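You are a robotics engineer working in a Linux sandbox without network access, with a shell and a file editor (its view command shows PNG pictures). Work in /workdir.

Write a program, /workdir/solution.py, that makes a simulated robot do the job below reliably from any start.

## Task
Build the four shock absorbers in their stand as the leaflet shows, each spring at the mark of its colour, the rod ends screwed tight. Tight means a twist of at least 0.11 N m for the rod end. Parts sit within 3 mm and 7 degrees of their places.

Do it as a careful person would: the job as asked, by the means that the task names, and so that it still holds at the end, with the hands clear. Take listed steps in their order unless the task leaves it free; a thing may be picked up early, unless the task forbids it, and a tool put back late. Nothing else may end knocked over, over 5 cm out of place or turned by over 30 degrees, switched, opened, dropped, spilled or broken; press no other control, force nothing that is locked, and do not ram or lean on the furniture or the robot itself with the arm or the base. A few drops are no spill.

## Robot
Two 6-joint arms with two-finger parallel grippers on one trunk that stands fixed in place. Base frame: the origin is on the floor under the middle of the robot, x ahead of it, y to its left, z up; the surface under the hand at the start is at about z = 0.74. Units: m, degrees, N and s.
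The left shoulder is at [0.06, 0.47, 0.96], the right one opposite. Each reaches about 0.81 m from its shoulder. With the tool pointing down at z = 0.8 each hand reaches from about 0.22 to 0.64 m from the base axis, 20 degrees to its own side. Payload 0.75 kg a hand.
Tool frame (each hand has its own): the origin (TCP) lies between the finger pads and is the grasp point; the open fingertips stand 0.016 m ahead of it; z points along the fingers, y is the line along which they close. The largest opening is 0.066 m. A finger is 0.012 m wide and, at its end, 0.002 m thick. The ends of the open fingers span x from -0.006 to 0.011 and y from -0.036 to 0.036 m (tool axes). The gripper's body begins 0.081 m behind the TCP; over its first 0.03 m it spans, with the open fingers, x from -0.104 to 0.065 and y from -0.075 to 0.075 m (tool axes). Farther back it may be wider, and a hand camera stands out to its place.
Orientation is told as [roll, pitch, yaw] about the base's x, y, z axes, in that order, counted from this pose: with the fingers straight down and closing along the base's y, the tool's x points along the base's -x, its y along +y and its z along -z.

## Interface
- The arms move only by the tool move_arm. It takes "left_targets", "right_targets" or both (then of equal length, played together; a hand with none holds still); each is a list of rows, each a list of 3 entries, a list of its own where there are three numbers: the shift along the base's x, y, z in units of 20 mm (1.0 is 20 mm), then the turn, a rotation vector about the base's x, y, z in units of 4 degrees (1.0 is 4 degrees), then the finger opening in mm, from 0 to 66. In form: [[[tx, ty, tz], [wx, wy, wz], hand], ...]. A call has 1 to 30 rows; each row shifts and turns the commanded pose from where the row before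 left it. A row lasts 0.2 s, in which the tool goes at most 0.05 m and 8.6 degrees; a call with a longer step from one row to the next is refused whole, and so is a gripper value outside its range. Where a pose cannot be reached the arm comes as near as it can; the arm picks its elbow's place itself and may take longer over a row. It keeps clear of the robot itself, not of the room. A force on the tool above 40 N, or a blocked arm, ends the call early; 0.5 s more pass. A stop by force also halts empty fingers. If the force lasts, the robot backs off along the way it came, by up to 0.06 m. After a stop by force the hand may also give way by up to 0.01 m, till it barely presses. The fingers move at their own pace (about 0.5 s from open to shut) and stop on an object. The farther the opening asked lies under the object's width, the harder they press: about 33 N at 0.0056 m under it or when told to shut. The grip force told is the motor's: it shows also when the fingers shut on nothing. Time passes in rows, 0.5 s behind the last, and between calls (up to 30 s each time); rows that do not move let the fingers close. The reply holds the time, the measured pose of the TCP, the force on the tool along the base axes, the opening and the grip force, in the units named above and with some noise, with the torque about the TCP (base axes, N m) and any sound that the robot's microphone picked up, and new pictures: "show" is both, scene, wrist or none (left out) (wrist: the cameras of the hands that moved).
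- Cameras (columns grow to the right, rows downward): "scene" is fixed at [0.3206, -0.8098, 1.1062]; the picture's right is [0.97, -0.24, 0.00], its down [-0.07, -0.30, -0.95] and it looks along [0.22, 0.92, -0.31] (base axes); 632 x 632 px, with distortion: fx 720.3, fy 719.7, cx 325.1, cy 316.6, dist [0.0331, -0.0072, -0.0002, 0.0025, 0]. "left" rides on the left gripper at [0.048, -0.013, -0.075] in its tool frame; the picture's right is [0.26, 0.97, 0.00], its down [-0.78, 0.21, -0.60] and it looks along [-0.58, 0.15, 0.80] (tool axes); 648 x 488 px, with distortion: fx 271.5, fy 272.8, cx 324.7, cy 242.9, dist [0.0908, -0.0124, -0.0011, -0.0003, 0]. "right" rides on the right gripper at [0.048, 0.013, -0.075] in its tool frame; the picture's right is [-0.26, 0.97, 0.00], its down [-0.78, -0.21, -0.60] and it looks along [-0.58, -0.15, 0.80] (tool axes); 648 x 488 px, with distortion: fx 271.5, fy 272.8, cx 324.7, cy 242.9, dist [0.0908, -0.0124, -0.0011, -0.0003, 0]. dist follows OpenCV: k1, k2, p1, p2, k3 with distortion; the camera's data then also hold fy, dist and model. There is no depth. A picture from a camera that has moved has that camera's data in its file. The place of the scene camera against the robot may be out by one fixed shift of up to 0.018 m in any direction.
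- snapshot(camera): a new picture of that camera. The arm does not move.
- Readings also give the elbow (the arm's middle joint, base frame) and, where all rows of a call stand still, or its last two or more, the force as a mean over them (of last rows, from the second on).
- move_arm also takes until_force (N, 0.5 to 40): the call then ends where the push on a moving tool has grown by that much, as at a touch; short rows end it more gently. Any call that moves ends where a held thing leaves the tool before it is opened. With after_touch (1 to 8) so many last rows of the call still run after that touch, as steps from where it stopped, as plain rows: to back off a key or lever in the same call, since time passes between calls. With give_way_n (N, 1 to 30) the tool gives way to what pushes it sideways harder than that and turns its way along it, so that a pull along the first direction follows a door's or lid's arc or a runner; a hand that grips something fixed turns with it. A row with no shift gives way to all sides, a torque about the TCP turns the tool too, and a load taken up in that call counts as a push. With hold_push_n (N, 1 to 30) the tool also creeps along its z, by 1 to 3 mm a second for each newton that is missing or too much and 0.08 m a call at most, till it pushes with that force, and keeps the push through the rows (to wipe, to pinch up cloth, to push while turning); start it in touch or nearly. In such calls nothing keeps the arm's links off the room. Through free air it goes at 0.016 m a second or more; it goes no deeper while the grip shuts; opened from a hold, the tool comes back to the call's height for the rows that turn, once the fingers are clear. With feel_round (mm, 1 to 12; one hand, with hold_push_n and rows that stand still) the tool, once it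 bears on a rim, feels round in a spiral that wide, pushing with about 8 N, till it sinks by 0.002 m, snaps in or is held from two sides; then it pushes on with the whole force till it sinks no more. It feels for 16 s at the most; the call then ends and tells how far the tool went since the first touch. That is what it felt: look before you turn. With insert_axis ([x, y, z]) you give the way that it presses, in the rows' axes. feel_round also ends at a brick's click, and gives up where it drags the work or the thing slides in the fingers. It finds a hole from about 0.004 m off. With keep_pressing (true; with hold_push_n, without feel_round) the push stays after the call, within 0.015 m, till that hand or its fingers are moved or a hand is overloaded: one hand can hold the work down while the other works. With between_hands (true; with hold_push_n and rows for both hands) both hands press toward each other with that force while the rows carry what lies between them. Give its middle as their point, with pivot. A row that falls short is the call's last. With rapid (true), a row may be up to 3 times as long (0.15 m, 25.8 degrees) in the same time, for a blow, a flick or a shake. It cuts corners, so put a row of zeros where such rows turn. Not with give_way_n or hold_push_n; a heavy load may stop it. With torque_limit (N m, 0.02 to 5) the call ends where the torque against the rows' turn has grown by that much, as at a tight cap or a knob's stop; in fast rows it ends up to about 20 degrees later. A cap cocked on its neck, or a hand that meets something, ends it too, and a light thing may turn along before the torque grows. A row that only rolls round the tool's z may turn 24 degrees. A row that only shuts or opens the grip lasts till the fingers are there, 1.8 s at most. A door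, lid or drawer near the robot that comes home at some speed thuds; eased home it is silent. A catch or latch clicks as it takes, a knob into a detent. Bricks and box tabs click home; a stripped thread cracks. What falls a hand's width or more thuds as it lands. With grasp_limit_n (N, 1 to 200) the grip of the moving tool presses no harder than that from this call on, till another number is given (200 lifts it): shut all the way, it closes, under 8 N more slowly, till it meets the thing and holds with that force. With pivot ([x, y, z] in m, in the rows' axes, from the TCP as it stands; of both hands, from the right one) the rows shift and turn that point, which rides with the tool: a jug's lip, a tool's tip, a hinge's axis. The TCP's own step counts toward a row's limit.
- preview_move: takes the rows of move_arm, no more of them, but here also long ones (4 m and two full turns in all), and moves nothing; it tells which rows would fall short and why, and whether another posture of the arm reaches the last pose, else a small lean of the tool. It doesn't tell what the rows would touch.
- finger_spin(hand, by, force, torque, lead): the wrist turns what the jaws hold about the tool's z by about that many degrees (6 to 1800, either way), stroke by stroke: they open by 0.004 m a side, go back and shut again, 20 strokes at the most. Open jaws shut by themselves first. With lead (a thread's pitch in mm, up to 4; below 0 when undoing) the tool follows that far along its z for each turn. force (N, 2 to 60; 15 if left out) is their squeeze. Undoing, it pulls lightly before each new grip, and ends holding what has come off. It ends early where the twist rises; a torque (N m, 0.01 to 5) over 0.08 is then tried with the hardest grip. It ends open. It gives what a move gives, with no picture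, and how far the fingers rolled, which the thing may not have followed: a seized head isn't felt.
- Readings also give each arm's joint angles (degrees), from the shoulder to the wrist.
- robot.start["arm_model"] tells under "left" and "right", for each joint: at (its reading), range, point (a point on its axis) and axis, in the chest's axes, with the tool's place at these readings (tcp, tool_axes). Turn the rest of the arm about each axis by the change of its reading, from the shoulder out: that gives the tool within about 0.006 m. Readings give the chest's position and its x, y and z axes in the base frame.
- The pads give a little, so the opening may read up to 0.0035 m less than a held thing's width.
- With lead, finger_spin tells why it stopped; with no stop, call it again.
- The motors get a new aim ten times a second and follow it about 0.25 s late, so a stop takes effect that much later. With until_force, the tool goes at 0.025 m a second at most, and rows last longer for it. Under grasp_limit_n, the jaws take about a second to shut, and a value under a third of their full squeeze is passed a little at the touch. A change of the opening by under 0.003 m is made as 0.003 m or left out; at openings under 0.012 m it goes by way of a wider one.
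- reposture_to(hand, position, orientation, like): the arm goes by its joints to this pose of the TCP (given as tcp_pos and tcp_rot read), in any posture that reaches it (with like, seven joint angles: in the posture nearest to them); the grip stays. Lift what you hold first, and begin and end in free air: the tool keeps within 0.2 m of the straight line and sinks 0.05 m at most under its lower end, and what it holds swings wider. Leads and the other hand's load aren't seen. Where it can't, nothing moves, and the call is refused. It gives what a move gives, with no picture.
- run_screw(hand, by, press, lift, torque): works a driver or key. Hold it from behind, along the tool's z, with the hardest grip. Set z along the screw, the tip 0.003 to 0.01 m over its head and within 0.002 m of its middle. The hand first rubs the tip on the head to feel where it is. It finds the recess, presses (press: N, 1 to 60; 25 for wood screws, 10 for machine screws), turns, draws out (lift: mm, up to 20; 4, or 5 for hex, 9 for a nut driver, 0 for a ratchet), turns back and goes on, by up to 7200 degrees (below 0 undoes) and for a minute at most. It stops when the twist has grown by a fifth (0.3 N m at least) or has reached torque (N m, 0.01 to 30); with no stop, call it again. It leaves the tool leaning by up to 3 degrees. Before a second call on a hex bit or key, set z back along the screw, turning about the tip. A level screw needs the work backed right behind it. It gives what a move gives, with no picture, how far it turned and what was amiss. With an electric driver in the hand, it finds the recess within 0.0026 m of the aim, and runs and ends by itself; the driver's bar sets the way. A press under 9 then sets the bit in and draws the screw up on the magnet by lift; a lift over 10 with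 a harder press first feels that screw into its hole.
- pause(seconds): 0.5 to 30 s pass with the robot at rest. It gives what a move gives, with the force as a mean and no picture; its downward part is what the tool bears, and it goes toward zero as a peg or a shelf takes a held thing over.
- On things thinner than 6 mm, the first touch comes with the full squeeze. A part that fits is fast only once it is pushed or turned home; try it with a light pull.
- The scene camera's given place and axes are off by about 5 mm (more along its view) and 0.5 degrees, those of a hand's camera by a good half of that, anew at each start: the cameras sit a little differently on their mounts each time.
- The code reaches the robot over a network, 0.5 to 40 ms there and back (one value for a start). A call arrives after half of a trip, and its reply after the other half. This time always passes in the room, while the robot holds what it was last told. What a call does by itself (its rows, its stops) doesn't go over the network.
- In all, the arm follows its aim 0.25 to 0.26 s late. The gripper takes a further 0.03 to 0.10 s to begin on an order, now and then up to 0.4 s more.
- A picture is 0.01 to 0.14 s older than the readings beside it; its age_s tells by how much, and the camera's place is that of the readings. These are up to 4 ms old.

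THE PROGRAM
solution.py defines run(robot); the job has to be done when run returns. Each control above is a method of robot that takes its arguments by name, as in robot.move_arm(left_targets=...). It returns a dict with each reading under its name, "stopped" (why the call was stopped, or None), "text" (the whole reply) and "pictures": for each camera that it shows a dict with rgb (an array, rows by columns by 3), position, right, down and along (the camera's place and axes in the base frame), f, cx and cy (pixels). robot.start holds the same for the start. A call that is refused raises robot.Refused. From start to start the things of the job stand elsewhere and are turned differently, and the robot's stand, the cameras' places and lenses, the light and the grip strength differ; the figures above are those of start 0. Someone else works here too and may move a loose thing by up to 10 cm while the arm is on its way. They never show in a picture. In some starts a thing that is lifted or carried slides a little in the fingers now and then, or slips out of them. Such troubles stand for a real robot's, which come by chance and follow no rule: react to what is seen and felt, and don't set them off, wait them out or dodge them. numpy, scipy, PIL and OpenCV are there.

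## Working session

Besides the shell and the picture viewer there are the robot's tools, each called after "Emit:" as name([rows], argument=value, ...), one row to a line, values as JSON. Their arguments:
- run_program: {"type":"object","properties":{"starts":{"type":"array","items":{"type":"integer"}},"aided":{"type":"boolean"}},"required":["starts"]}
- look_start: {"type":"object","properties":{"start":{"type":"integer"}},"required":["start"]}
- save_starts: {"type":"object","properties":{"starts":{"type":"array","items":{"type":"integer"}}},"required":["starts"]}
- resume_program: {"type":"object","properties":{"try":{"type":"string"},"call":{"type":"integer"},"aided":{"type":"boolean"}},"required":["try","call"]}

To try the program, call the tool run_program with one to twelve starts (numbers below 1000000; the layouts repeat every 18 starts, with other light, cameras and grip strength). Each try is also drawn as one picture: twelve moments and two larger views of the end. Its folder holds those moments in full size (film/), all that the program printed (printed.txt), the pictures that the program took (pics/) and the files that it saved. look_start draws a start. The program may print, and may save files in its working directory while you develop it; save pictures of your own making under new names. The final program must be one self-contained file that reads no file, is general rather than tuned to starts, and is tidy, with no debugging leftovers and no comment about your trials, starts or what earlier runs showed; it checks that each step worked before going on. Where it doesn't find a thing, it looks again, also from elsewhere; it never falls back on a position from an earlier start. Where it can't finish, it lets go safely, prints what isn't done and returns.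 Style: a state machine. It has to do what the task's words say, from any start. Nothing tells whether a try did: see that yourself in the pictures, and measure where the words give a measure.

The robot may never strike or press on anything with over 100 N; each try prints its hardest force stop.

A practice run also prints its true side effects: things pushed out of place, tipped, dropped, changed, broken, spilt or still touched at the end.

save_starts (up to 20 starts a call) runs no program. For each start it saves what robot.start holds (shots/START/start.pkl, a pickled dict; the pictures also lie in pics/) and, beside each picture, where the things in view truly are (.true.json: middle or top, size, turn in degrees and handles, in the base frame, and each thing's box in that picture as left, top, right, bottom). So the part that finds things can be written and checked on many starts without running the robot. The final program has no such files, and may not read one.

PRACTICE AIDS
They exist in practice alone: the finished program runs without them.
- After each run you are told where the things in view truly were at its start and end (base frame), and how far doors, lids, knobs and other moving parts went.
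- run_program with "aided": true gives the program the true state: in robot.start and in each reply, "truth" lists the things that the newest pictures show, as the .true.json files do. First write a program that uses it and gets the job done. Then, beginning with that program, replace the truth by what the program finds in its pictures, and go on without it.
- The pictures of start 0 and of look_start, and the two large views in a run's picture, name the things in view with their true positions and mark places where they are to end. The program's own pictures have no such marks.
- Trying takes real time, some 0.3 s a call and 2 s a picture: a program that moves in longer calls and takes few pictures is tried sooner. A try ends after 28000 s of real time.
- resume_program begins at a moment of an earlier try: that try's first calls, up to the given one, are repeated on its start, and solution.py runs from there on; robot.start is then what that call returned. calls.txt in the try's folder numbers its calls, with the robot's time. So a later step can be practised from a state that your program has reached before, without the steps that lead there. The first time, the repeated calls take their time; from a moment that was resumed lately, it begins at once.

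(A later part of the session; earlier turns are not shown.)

```bash
cd /workdir && for s in 0 1 2 3 5 7 10 11 13 16; do echo == $s; sed -n '/^SCREW/,$p' runs/037_start$s/trace.txt | grep -v '^  sight\|^CHOOSE\|^FINISH\|^INSPECT' | awk '/stroke/{n=$2; if (n>300 && n<1750) next} /descend|land/{next} {print}' | cut -c1-230; done
```

```text
== 0
SCREW n217 t438
  posture right [ 43.  45.  53.  -1.  71. -90.] tilt 13
  stroke 129 [-1.7  1.4 -1.1] w12.0: 4/12.5 w12.5 f20 [ 2.1 -5.8 -0.9]  true [ 2.6 -3.   1. ] t4 y-90.0 
  stroke 1929 [-1.9  0.5  1.1] w12.5: 8/12.2 w12.2 f19 [ 2.7 -5.1  1.9]  true [ 1.6 -1.   1. ] t2 y-90.0 
  stroke 2102 [-1.8 -0.7 -0.8] w12.3: 3/12.0 -0 5 2 3 10 14 12/12.0 6/12.1 w12.1 f33 [ 3.3 -7.1 -0.2]  true [ 1.6 -2.   1. ] t4 y-93.0 
  stroke 2242 [-1.   0.2  1.7] w12.1: 12/12.0 10/12.0 10 15 13 19 16 21 21 32 26 25 w11.7 f33 [ 3.9 -2.9  2.9]  true [ 2.6 -1.   1. ] t2 y-97.0 TIGHT
== 1
SCREW n172 t394
  posture right [ 47.  47.  50.  -0.  64. -90.] tilt 18
  stroke 133 [-3.4  2.7 -0.5] w12.2: 7/13.3 w13.3 f21 [ 0.4 -2.8  0.1]  true [ 0.6 -1.   1. ] t1 y-91.0 
  stroke 1750 [-0.   1.6  2.8] w12.8: 2/12.4 w12.4 f15 [ 3.1 -1.4  3.6]  true [1.6 0.  1. ] t1 y-93.0 
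  stroke 1930 [-2.1 -1.3 -0.3] w13.2: 10/13.1 w13.1 f18 [ 0.1 -3.9  0.1]  true [ 0.6 -1.   1. ] t2 y-94.0 
  stroke 2151 [-2.2 -1.2  0.3] w12.9: 5/12.4 2 -1 2 9 24 19 20/12.2 20/12.4 11/12.6 14/12.6 13/12.6 15/12.5 11/12.3 10/12.0 w12.0 f33 [-0.9 -2.   1.2]  true [0.6 0.  1. ] t1 y-95.0 
  stroke 2230 [-2.5  1.   0.1] w12.2: 13 13 11 15 28 26 25 35 w11.1 f33 [ 3.7 -3.7  1.5]  true [-0.4  2.   2. ] t7 y-101.0 TIGHT
== 2
SCREW n192 t436
  posture left [51. 42. 57. -3. 70. 90.] tilt 8
  stroke 177 [-0.7  1.8 -1. ] w12.0: 7 w11.8 f16 [-4.3 -1.4 -0.2]  true [-1.4 -1.   1. ] t3 y-91.0 
  stroke 1796 [-0.4  1.5 -0.9] w11.9: 10 w11.8 f15 [-4.2 -0.  -0.5]  true [-1.4  0.   1. ] t2 y-92.0 
  stroke 1976 [ 0.6 -0.7  2.4] w11.8: 9 w11.8 f17 [-2.  -2.8  3. ]  true [-0.4 -1.   1. ] t2 y-93.0 
  stroke 2182 [-1.2  1.6  0.2] w11.4: 7 4 -1 5 2 7 14 21 15 16 13 17 10 w11.6 f33 [-1.8  0.5  0.3]  true [-0.4  0.   1. ] t2 y-95.0 
  stroke 2260 [ 0.7 -0.   1.9] w11.6: 16 19 16 13 21 29 24 28 w11.0 f33 [ 0.2 -1.2  2. ]  true [ 0.6 -1.   1. ] t1 y-98.0 TIGHT
== 3
SCREW n177 t374
  posture left [42. 34. 73.  0. 74. 90.] tilt 0
  stroke 117 [-0.2  0.8 -0.2] w11.4: 2 w11.4 f8 [-0.1  0.5  0.2]  true [0.6 0.  1. ] t1 y-94.0 
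  stroke 297 [-0.7  1.2  1.2] w11.2: 3 w11.2 f14 [-0.7  0.4  2.1]  true [0.6 0.  2. ] t0 y-94.0 
  stroke 1917 [ 0.5  2.  -0.8] w11.4: 4 w11.2 f12 [-0.7  0.9 -0.4]  true [0.6 1.  1. ] t1 y-94.0 
  stroke 2097 [-0.   2.   0.4] w11.0: 1 5 4 -1 4 -2 0 2 w10.8 f33 [-0.4  0.5  1.1]  true [0.6 1.  2. ] t1 y-94.0 
  stroke 2291 [-1.2  0.8 -1. ] w11.0: 3 2 8 15 11 19 16 21 21 18 19 26 24 23 25 26 34 w11.0 f33 [-0.8  1.3 -0.6]  true [-0.4  0.   1. ] t1 y-98.0 TIGHT
== 5
SCREW n209 t432
  posture right [ 47.  48.  48.  -2.  66. -90.] tilt 19
  stroke 115 [-1.7  1.6  0.5] w11.8: 4/13.3 w13.3 f22 [-0.  -3.2 -0.3]  true [ 1.6 -1.   1. ] t2 y-90.0 
  stroke 296 [-0.9 -0.6 -0.1] w13.5: 9/13.1 w13.1 f19 [ 1.5 -2.9  2. ]  true [ 1.6 -1.   1. ] t1 y-90.0 
  stroke 1915 [-1.9  0.9  1.6] w12.9: 7/12.7 w12.7 f18 [ 2.7 -2.6  4. ]  true [1.6 0.  2. ] t1 y-94.0 
  stroke 2088 [-1.9 -0.1 -0.2] w13.3: 7/12.7 -1 -2 5 11 23 8 9/12.2 9/12.9 w12.9 f33 [ 2.3 -4.4  1. ]  true [ 1.6 -1.   1. ] t2 y-93.0 
  stroke 2218 [-2.6 -0.9 -0.4] w13.3: 16/12.9 3/12.7 -6 8 18 21 21 32 33 w11.2 f32 [ 7.9 -8.4  2. ]  true [ 2.6 -3.   1. ] t6 y-95.0 TIGHT
== 7
SCREW n239 t485
  posture left [42. 33. 74.  1. 71. 90.] tilt 0
  stroke 40 [ 0.4 -1.1  1.1] w11.3: 1 w11.3 f16 [-0.2 -0.8  1.1]  true [0.6 0.  0. ] t0 y-94.0 
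  stroke 220 [-0.9  1.7  1.2] w11.3: 10 w11.3 f14 [-1.   0.8  1.4]  true [0.6 1.  1. ] t1 y-94.0 
  stroke 1840 [-0.4  0.3  1.7] w11.3: 6 w11.3 f14 [-0.8 -0.7  2.1]  true [-0.4 -1.   1. ] t1 y-94.0 
  stroke 2020 [0.2 1.4 1. ] w11.0: 5 3 1 -1 -2 1 6 1 w11.0 f33 [-0.7 -0.1  1. ]  true [0.6 1.  1. ] t0 y-94.0 
  stroke 2259 [-0.7  0.7  1.3] w11.0: 4 -2 7 10 6 14 14 19 14 13 15 19 20 19 20 23 21 27 29 w11.0 f33 [-0.2  0.6  1.9]  true [0.6 0.  1. ] t0 y-98.0 
  stroke 2267 [-0.4  0.2  0.1] w11.3: 27 w11.3 f33 [-0.2  0.4  0.1]  true [0.6 0.  1. ] t0 y-98.0 TIGHT
== 10
SCREW n172 t378
  posture left [47. 43. 57.  4. 73. 90.] tilt 9
  stroke 160 [0.3 0.6 0.7] w12.0: 6/12.0 w12.0 f14 [-3.4 -1.8  0.8]  true [-0.4 -1.   1. ] t2 y-90.0 
  stroke 1779 [-0.4  1.1 -0.6] w12.2: 3 w11.7 f16 [-4.1 -0.7  0. ]  true [-1.4 -1.   1. ] t3 y-90.0 
  stroke 1959 [-0.1  1.8 -1. ] w12.0: 8/12.0 w12.0 f15 [-5.4 -2.  -0.5]  true [-1.4 -1.   1. ] t3 y-93.0 
  stroke 2139 [0.2 0.7 2.1] w11.4: 3 5 -0 3 5 10 11 8 w11.2 f33 [-4.4 -3.1  2.7]  true [-1.4 -2.   1. ] t3 y-94.0 
  stroke 2256 [-0.7  0.9 -0.6] w11.7: 12 12 10 16 19 16 24 23 24 27 35 w10.9 f33 [-2.7 -1.3 -0.6]  true [-0.4 -1.   1. ] t2 y-97.0 TIGHT
== 11
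SCREW n174 t392
  posture left [47. 40. 62. -1. 75. 90.] tilt 1
  stroke 151 [ 0.4  0.4 -0.5] w11.2: 9 w11.2 f13 [-2.2 -0.7 -0.1]  true [-0.4  0.   1. ] t1 y-93.0 
  stroke 1770 [-0.   1.6 -0.8] w11.5: 8 w11.5 f14 [-2.1  0.5 -0.5]  true [-0.4  1.   1. ] t1 y-94.0 
  stroke 1950 [ 0.4  1.6 -0.5] w11.5: 1 w11.5 f14 [-1.5 -0.2 -0.3]  true [0.6 1.  2. ] t1 y-94.0 
  stroke 2130 [0.1 0.5 2.1] w11.0: 5 11 4 2 6 4 10 8 w11.0 f33 [-2.  -0.8  2.5]  true [-0.4  0.   1. ] t1 y-95.0 
  stroke 2263 [-0.3  2.7 -1.2] w11.0: 10 19 12 18 19 19 16 19 26 24 26 27 30 w11.0 f33 [-1.2 -0.5 -1.3]  true [-0.4  1.   1. ] t1 y-98.0 TIGHT
== 13
SCREW n179 t387
  posture right [ 50.  45.  54.   1.  71. -90.] tilt 13
  stroke 132 [-3.6  0.5 -0. ] w11.8: -2/12.2 w12.2 f22 [ 0.6 -3.9  0.2]  true [ 1.6 -2.   1. ] t3 y-90.0 
  stroke 1751 [-2.5  0.6  2.1] w12.2: 4/12.2 w12.2 f20 [ 1.7 -2.1  3.2]  true [0.6 0.  1. ] t1 y-94.0 
  stroke 1931 [-2.2 -0.1 -0. ] w12.5: 2/12.5 w12.5 f20 [ 0.3 -3.2 -0.3]  true [ 0.6 -1.   1. ] t2 y-93.0 
  stroke 2113 [-1.6  0.3  1.3] w12.2: 3 4 5 4/10.6 8 12 15 18 11 5/12.2 w12.2 f33 [ 2.1 -3.   1.8]  true [1.6 0.  1. ] t2 y-94.0 
  stroke 2230 [-3.1 -0.2  0.7] w12.2: 15 11 12 14 10 16 22 27 24 29 33 w11.0 f33 [ 4.2 -4.8  1.5]  true [ 1.6 -2.   1. ] t3 y-97.0 TIGHT
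== 16
SCREW n175 t386
  posture right [ 48.  48.  50.  -1.  63. -89.] tilt 18
  stroke 70 [ 2.3 -0.8  2.6] w11.6: 1/12.9 w12.9 f20 [ 2.1 -3.5  1.3]  true [ 1.6 -1.   1. ] t2 y-92.0 
  stroke 250 [-2.4  0.3 -2.3] w13.8: 6/13.8 w13.8 f21 [ 3.8 -6.2 -1.5]  true [ 1.6 -1.   1. ] t2 y-93.0 
  stroke 1867 [-2.5 -1.3 -0.5] w13.4: 10/13.3 w13.3 f20 [ 0.4 -3.3  0.7]  true [ 1.6 -1.   1. ] t2 y-90.0 
  stroke 2049 [-1.9  0.3 -0.9] w13.4: 4/12.8 -0 -6 -1 4 17 24 6/12.1 14/12.8 11/12.9 w12.9 f33 [ 2.2 -5.3  0.2]  true [ 1.6 -1.   1. ] t3 y-90.0 
  stroke 2217 [-1.5 -0.7 -0.1] w13.3: 6/12.8 3/12.1 -5 12 8 16 35 24 17 31 22/12.6 29/12.9 w12.9 f33 [ 5.7 -8.2  0.9]  true [1.6 0.  2. ] t8 y-96.0 TIGHT
```

View /workdir/runs/037_start14/film.png

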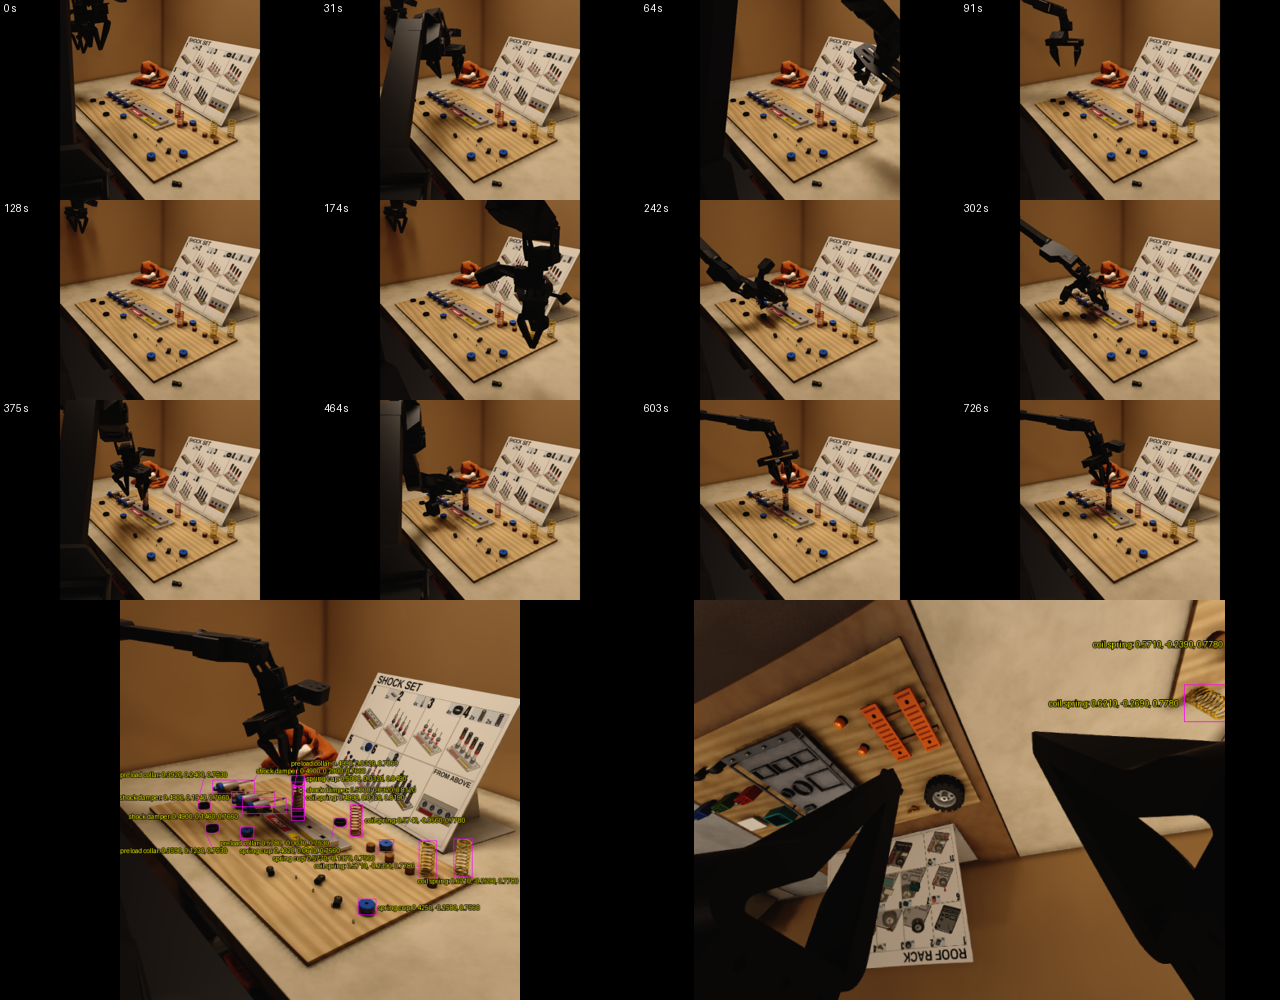

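```bash
cd /workdir && cat src/40_stand.py && cat src/20_vision.py && cat src/10_geometry.py
```

```text
# ---------------------------------------------------------------- the stand

BOARD_HEIGHT = 749.0
PLATE_TOP, BLOCK_TOP = 8.2, 20.8
SLOTS = (-72.0, -24.0, 24.0, 72.0)
LABEL_X, LABEL_Y = (-38.75, -21.6), (6.0, 90.0)
STAND_BLOCK = box((-17.45, 17.45), (-97.5, 97.5), (0, BLOCK_TOP))
STAND_PLATE = box((-41.1, 40.8), (-103.9, 103.9), (0, PLATE_TOP))
STAND_OUTLINE = Outline.join(
    [Outline.rectangle(LABEL_X, LABEL_Y, PLATE_TOP, (28, 8), (0, 0.5, 0.5)),
     Outline.rectangle(LABEL_X, (-LABEL_Y[1], -LABEL_Y[0]), PLATE_TOP, (28, 8), (0, 0, 1)),
     Outline.rectangle((-41.1, 40.8), (-103.9, 103.9), PLATE_TOP, (40, 16), (0, 0, -1)),
     Outline.rectangle((-17.45, 17.45), (-97.5, 97.5), BLOCK_TOP, (40, 8), DARKER)]
    + [Outline.rectangle((-4.1, 4.1), (y - 6.55, y + 6.55), BLOCK_TOP, (5, 3), LIGHTER) for y in SLOTS])


def search_labels(view, reach, turns):
    """Match the red and the yellow mark against the picture laid flat; gives a score and the stand's pose."""
    cell = 2.0
    smooth = cv2.GaussianBlur(view.rgb, (0, 0), 1) + 8
    red = np.clip(np.log(smooth[..., 0] / smooth[..., 1]) - 0.3, 0, 0.8)
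    yellow = np.clip(np.log(smooth[..., 1] / smooth[..., 2]) - 0.6, 0, 0.8) * (red < 0.2)
    ticks = np.arange(-reach - 120, reach + 121, cell)
    grid = np.stack(np.meshgrid(ticks, ticks, [PLATE_TOP], indexing="ij"), -1)[:, :, 0]
    pixels = view.project(grid)
    inside = ((pixels > 0) & (pixels < view.rgb.shape[1::-1])).all(-1)
    flats = [sample(layer, pixels) * inside for layer in (red, yellow)]
    ticks = np.arange(-120, 121, cell)
    patch = np.stack(np.meshgrid(ticks, ticks, [0], indexing="ij"), -1)[:, :, 0]
    best = (-np.inf, None)
    for turn, size in itertools.product(turns, (0.88, 1.0, 1.13)):
        own = carry(rz(-turn), patch) / size
        scores = []
        for flat, side in zip(flats, (1, -1)):
            outside = np.maximum(abs(own[..., 0] - np.mean(LABEL_X)) - np.ptp(LABEL_X) / 2,
                                 abs(side * own[..., 1] - np.mean(LABEL_Y)) - np.ptp(LABEL_Y) / 2)
            inner, rim = outside < 0, (outside > 1) & (outside < 8)
            kernel = (inner / inner.sum() - rim / rim.sum()).astype(np.float32)
            scores.append(cv2.matchTemplate(flat.astype(np.float32), kernel, cv2.TM_CCORR))
        score = np.minimum(*scores) + 0.5 * sum(scores)
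        i, j = np.unravel_index(np.argmax(score), score.shape)
        if score[i, j] > best[0]:
            place = np.array([i * cell - reach, j * cell - reach, 0])
            best = (score[i, j], shift(*(view.eye + (place - view.eye) / size)) @ rz(turn))
    return best


def fit_stand(view, guess, radii, others=()):
    def visible(pose):
        outline = STAND_OUTLINE.at(pose)
        outline = outline[~STAND_BLOCK.at(pose).hides(view.eye, outline.points, -0.2)]
        return outline[view.shows(outline.points, others, 2.0)]

    return fit_outline(view, visible, guess, radii)


def sight_stand(arm, view, guess, radii, least, others=()):
    """Take the camera's pose from the stand's edges, if at least so many points show, and teach it to the arm."""
    fit = fit_stand(view, guess, radii, others)
    change = gap(guess.pose, fit.pose)
    if fit.found < least or fit.share < 0.4 or change @ np.linalg.solve(guess.spread, change) > 16:
        return False
    tool = inverse(fit.pose) @ view.pose @ inverse(arm.mount)
    lever = np.eye(6)
    lever[:3, 3:] = np.radians(np.cross(np.eye(3), tool[:3, 3])).T
    arm.model.learn(arm.joints, tool, 4 * lever @ fit.spread @ lever.T)
    view.move_to(arm.tool @ arm.mount)
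    return True

# ---------------------------------------------------------------- pictures

def sample(image, pixels):
    """Interpolated values of an image at an array of (column, row) places."""
    flat = pixels.reshape(-1, 2).astype(np.float32)
    padded = np.resize(flat, (len(flat) // 1024 + 1, 1024, 2))
    values = cv2.remap(image, padded, None, cv2.INTER_LINEAR, borderMode=cv2.BORDER_REPLICATE)
    return values.reshape((-1,) + image.shape[2:])[:len(flat)].reshape(pixels.shape[:-1] + image.shape[2:])


class View:
    """A picture, the pose of its camera, and the bodies known to be in the way."""

    def __init__(self, picture, pose, screens=()):
        self.rgb = np.asarray(picture["rgb"])[..., :3].astype(np.float32)
        self.focal = np.array([picture["f"], picture.get("fy", picture["f"])])
        self.centre = np.array([picture["cx"], picture["cy"]])
        self.lens = np.array(picture.get("dist", [0, 0, 0, 0, 0]), float)
        self.pose = pose
        self.screens = list(screens)

    @property
    def eye(self):
        return self.pose[:3, 3]

    def move_to(self, pose):
        """Correct the camera's pose; the screens ride along."""
        change = pose @ inverse(self.pose)
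        self.screens = [screen.at(change) for screen in self.screens]
        self.pose = pose

    def project(self, points):
        local = (points - self.eye) @ self.pose[:3, :3]
        depth = np.maximum(local[..., 2], 1e-3)
        x, y = np.clip(local[..., 0] / depth, -2, 2), np.clip(local[..., 1] / depth, -2, 2)
        k1, k2, p1, p2, k3 = self.lens
        r2 = np.minimum(x * x + y * y, 3.0)
        scale = 1 + r2 * (k1 + r2 * (k2 + r2 * k3))
        u = x * scale + 2 * p1 * x * y + p2 * (r2 + 2 * x * x)
        v = y * scale + 2 * p2 * x * y + p1 * (r2 + 2 * y * y)
        return np.stack([u, v], -1) * self.focal + self.centre

    def rays(self, pixels):
        matrix = np.array([[self.focal[0], 0, self.centre[0]], [0, self.focal[1], self.centre[1]], [0, 0, 1]])
        flat = cv2.undistortPointsIter(np.array(pixels, float).reshape(-1, 1, 2), matrix, self.lens, None, None,
                                       (cv2.TERM_CRITERIA_COUNT, 20, 0)).reshape(-1, 2)
        return np.c_[flat, np.ones(len(flat))] @ self.pose[:3, :3].T

    def on_level(self, pixels, z):
        rays = self.rays(pixels)
        return self.eye + rays * (z - self.eye[2]) / np.minimum(rays[:, 2:], -1e-3)

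    def shows(self, points, others=(), margin=1.0):
        """Which points lie in the picture with nothing known in front of them."""
        pixels = self.project(points)
        seen = ((pixels > 3) & (pixels < np.array(self.rgb.shape[1::-1]) - 4)).all(-1)
        for solid, room in [(solid, 0.7) for solid in self.screens] + [(solid, margin) for solid in others]:
            seen[seen] = ~solid.hides(self.eye, points[seen], room)
        return seen


class Outline:
    """Points on a body's edges, with the edge's direction, its outer side, and the change of colour across it.

    The colour is a weighting of red, green and blue that rises outward; all zeros stands for any change.
    """

    def __init__(self, points, along, outward, colour):
        self.points, self.along, self.outward, self.colour = (
            np.array(np.broadcast_to(np.asarray(a, float), np.shape(points))) for a in (points, along, outward, colour))

    def __getitem__(self, keep):
        return Outline(self.points[keep], self.along[keep], self.outward[keep], self.colour[keep])

    def __len__(self):
        return len(self.points)

    def at(self, pose):
        turn = pose[:3, :3].T
        return Outline(carry(pose, self.points), self.along @ turn, self.outward @ turn, self.colour)

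    @staticmethod
    def join(pieces):
        return Outline(*(np.vstack([getattr(piece, field) for piece in pieces])
                         for field in ("points", "along", "outward", "colour")))

    @staticmethod
    def line(start, end, count, outward, colour):
        start, end = np.array(start, float), np.array(end, float)
        return Outline(np.linspace(start, end, count + 2)[1:-1], unit(end - start), outward, colour)

    @staticmethod
    def rectangle(xs, ys, z, counts, colour):
        return Outline.join(
            [Outline.line((x, ys[0], z), (x, ys[1], z), counts[0], (side, 0, 0), colour) for x, side in zip(xs, (-1, 1))]
            + [Outline.line((xs[0], y, z), (xs[1], y, z), counts[1], (0, side, 0), colour) for y, side in zip(ys, (-1, 1))])

    def traced(self, view):
        """Pixels, and unit vectors along and across the edge in the picture."""
        pixels = view.project(self.points)
        along = unit(view.project(self.points + 0.1 * self.along) - pixels)
        across = along[:, ::-1] * [1, -1]
        side = ((view.project(self.points + 0.1 * self.outward) - pixels) * across).sum(1)
        return pixels, along, across * np.where(side < 0, -1, 1)[:, None]


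ANY = np.zeros(3)
LIGHTER = np.full(3, 0.5)
DARKER = -LIGHTER
EDGE_STEP = 0.5


def edge_profiles(view, outline, radius):
    """Strength of the expected edge at offsets across each outline point."""
    pixels, along, across = outline.traced(view)
    offsets = np.arange(-radius - 1.5, radius + 1.51, EDGE_STEP)
    places = pixels[:, None] + across[:, None] * offsets[:, None]
    profile = sum(sample(view.rgb, places + k * along[:, None]) for k in (-1, 0, 1)) / 3
    change = profile[:, 2:] - profile[:, :-2]
    signed = (change * outline.colour[:, None]).sum(2)
    strength = np.where(outline.colour.any(1)[:, None], signed, length(change))
    return pixels, across, offsets[1:-1], strength


def find_edges(view, outline, radius, weakest=4.0):
    """The edge nearest each outline point: where it is, the way across it, and whether there is one."""
    pixels, across, offsets, strength = edge_profiles(view, outline, radius)
    before, here, after = strength[:, :-2], strength[:, 1:-1], strength[:, 2:]
    peaks = np.where((here >= before) & (here >= after) & (here > weakest), np.sqrt(abs(here)), 0)
    rows = np.arange(len(pixels))
    best = np.argmax(peaks * np.exp(-0.5 * (offsets[1:-1] / radius) ** 2), 1)
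    a, b, c = before[rows, best], here[rows, best], after[rows, best]
    offset = offsets[1:-1][best] + EDGE_STEP * np.clip((a - c) / (2 * (a - 2 * b + c) - 1e-9), -1, 1)
    return pixels + across * offset[:, None], across, peaks[rows, best] > 0


def edge_slopes(view, points, across, pivot):
    """Pixels across the edge for each mm and degree by which the body is nudged."""
    pixels = view.project(points)
    slope = np.stack([((view.project(points + 0.01 * e) - pixels) * across).sum(1) / 0.01 for e in np.eye(3)], 1)
    return np.hstack([slope, np.radians(np.cross(points - pivot, slope))])


class Fit:
    """A pose, its covariance as a nudge, and how many outline points were looked for and found."""

    def __init__(self, pose, spread, sought=0, found=0):
        self.pose, self.sought, self.found = pose, sought, found
        self.spread = np.diag(np.square(spread)) if np.ndim(spread) == 1 else spread

    @property
    def share(self):
        return self.found / max(self.sought, 1)

    def merit(self):
        return self.found * self.share


EDGE_NOISE = 0.7
TURN_DAMPING = np.diag([0, 0, 0, 0.06, 0.06, 0.06, 0])


def fit_outline(view, outline_at, guess, radii, weakest=4.0, swell=0.01):
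    """Pull a pose onto the picture's edges, in ever narrower searches; outline_at gives the visible outline.

    Blur may move all edges outward or inward alike, by about swell pixels.
    """
    prior = np.diag(np.full(7, swell ** -2.0))
    prior[:6, :6] = np.linalg.inv(guess.spread)
    pose, growth, weight, miss, outline = guess.pose, 0.0, prior, np.zeros(0), ()
    for radius in radii:
        outline = outline_at(pose)
        if len(outline) < 6:
            return Fit(guess.pose, guess.spread)
        targets, across, present = find_edges(view, outline, radius, weakest)
        own = carry(inverse(pose), outline.points[present])
        targets, across = targets[present], across[present]
        for scale in (radius / 2, radius / 3, radius / 4, radius / 4):
            points = carry(pose, own)
            miss = ((targets - view.project(points)) * across).sum(1) - growth
            slopes = np.c_[edge_slopes(view, points, across, pose[:3, 3]), np.ones(len(points))]
            trust = 1 / (1 + (miss / scale) ** 2) / max(EDGE_NOISE, scale) ** 2
            weight = prior + slopes.T @ (slopes * trust[:, None])
            pull = slopes.T @ (miss * trust) + prior @ np.r_[gap(pose, guess.pose), -growth]
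            step = np.linalg.solve(weight + TURN_DAMPING, pull)
            pose, growth = nudged(pose, step[:6]), growth + step[6]
    close = max(0.8, 0.45 * view.focal[0] / length(pose[:3, 3] - view.eye))
    return Fit(pose, np.linalg.inv(weight)[:6, :6], len(outline), int((abs(miss) < close).sum()))


"""Build four shock absorbers in their stand.

Lengths are in mm, angles in degrees, poses are 4 x 4 matrices. The world frame sits on the board under
the middle of the stand: z up, y along the row of slots toward the red mark.
"""
import collections
import contextlib
import copy
import enum
import itertools

import cv2
import numpy as np
from scipy.spatial import ConvexHull
from scipy.spatial.transform import Rotation

cv2.setNumThreads(1)
UP = np.array([0.0, 0.0, 1.0])


# ---------------------------------------------------------------- geometry

def spin(axis, degrees):
    """Turn about the x, y or z axis (0, 1, 2); takes arrays of angles too."""
    angle = np.radians(np.asarray(degrees, float))
    pose = np.tile(np.eye(4), angle.shape + (1, 1))
    i, j = (axis + 1) % 3, (axis + 2) % 3
    pose[..., i, i] = pose[..., j, j] = np.cos(angle)
    pose[..., j, i] = np.sin(angle)
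    pose[..., i, j] = -np.sin(angle)
    return pose


def rx(degrees):
    return spin(0, degrees)


def ry(degrees):
    return spin(1, degrees)


def rz(degrees):
    return spin(2, degrees)


def shift(x, y, z):
    pose = np.eye(4)
    pose[:3, 3] = x, y, z
    return pose


def raised(pose, height):
    return shift(0, 0, height) @ pose


def inverse(pose):
    return np.linalg.inv(pose)


def carry(pose, points):
    """Points of a frame, given in that frame's parent."""
    return np.asarray(points, float) @ np.swapaxes(pose[..., :3, :3], -1, -2) + (
        pose[..., None, :3, 3] if pose.ndim > 2 else pose[:3, 3])


def twist(vector):
    """Pose from a shift and a rotation vector."""
    pose = shift(*vector[:3])
    pose[:3, :3] = cv2.Rodrigues(np.radians(np.asarray(vector[3:], float)))[0]
    return pose


def untwist(pose):
    turn = Rotation.from_matrix(pose[..., :3, :3].reshape(-1, 3, 3)).as_rotvec(degrees=True)
    return np.concatenate([pose[..., :3, 3], turn.reshape(pose.shape[:-2] + (3,))], -1)


def nudged(pose, vector):
    """The pose shifted, and turned about its own origin, along its parent's axes."""
    moved = twist(np.r_[0, 0, 0, vector[3:]]) @ pose
    moved[:3, 3] = pose[:3, 3] + vector[:3]
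    return moved


def gap(start, end):
    """The vector that nudges one pose into the other."""
    vector = untwist(end @ inverse(start))
    vector[..., :3] = end[..., :3, 3] - start[..., :3, 3]
    return vector


def length(vector):
    return np.linalg.norm(vector, axis=-1)


def unit(vector):
    return vector / np.maximum(length(vector), 1e-12)[..., None]


def angle_between(a, b):
    return np.degrees(np.arccos(np.clip((unit(a) * unit(b)).sum(-1), -1, 1)))


def box_corners(xs, ys, zs):
    return np.array(list(itertools.product(xs, ys, zs)), float)


def ring_points(radius, z, count):
    angle = np.arange(count) * 2 * np.pi / count
    return np.c_[radius * np.cos(angle), radius * np.sin(angle), np.full(count, float(z))]


class Solid:
    """A convex body, kept as the planes of its faces."""

    def __init__(self, corners, planes=None):
        self.corners = np.asarray(corners, float)
        self.planes = np.unique(ConvexHull(corners).equations.round(6), axis=0) if planes is None else planes

    def at(self, pose):
        return Solid(carry(pose, self.corners), self.planes @ inverse(pose))

    def distance(self, points):
        """Distance from the nearest face's plane; negative inside."""
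        return (points @ self.planes[:, :3].T + self.planes[:, 3]).max(-1)

    def hides(self, eye, points, margin):
        """Which lines of sight pass through the body grown by the margin."""
        room = margin - (self.planes[:, :3] @ eye + self.planes[:, 3])
        rate = (points - eye) @ self.planes[:, :3].T
        reach = room / np.where(abs(rate) < 1e-9, 1e-9, rate)
        enter = np.where(rate < 0, reach, 0).max(-1)
        leave = np.where(rate >= 0, reach, 1).min(-1)
        return np.maximum(enter, 0) < np.minimum(leave, 1)


def box(xs, ys, zs):
    return Solid(box_corners(xs, ys, zs))


def drum(radius, low, high, sides=16):
    return Solid(np.vstack([ring_points(radius, low, sides), ring_points(radius, high, sides)]))
```

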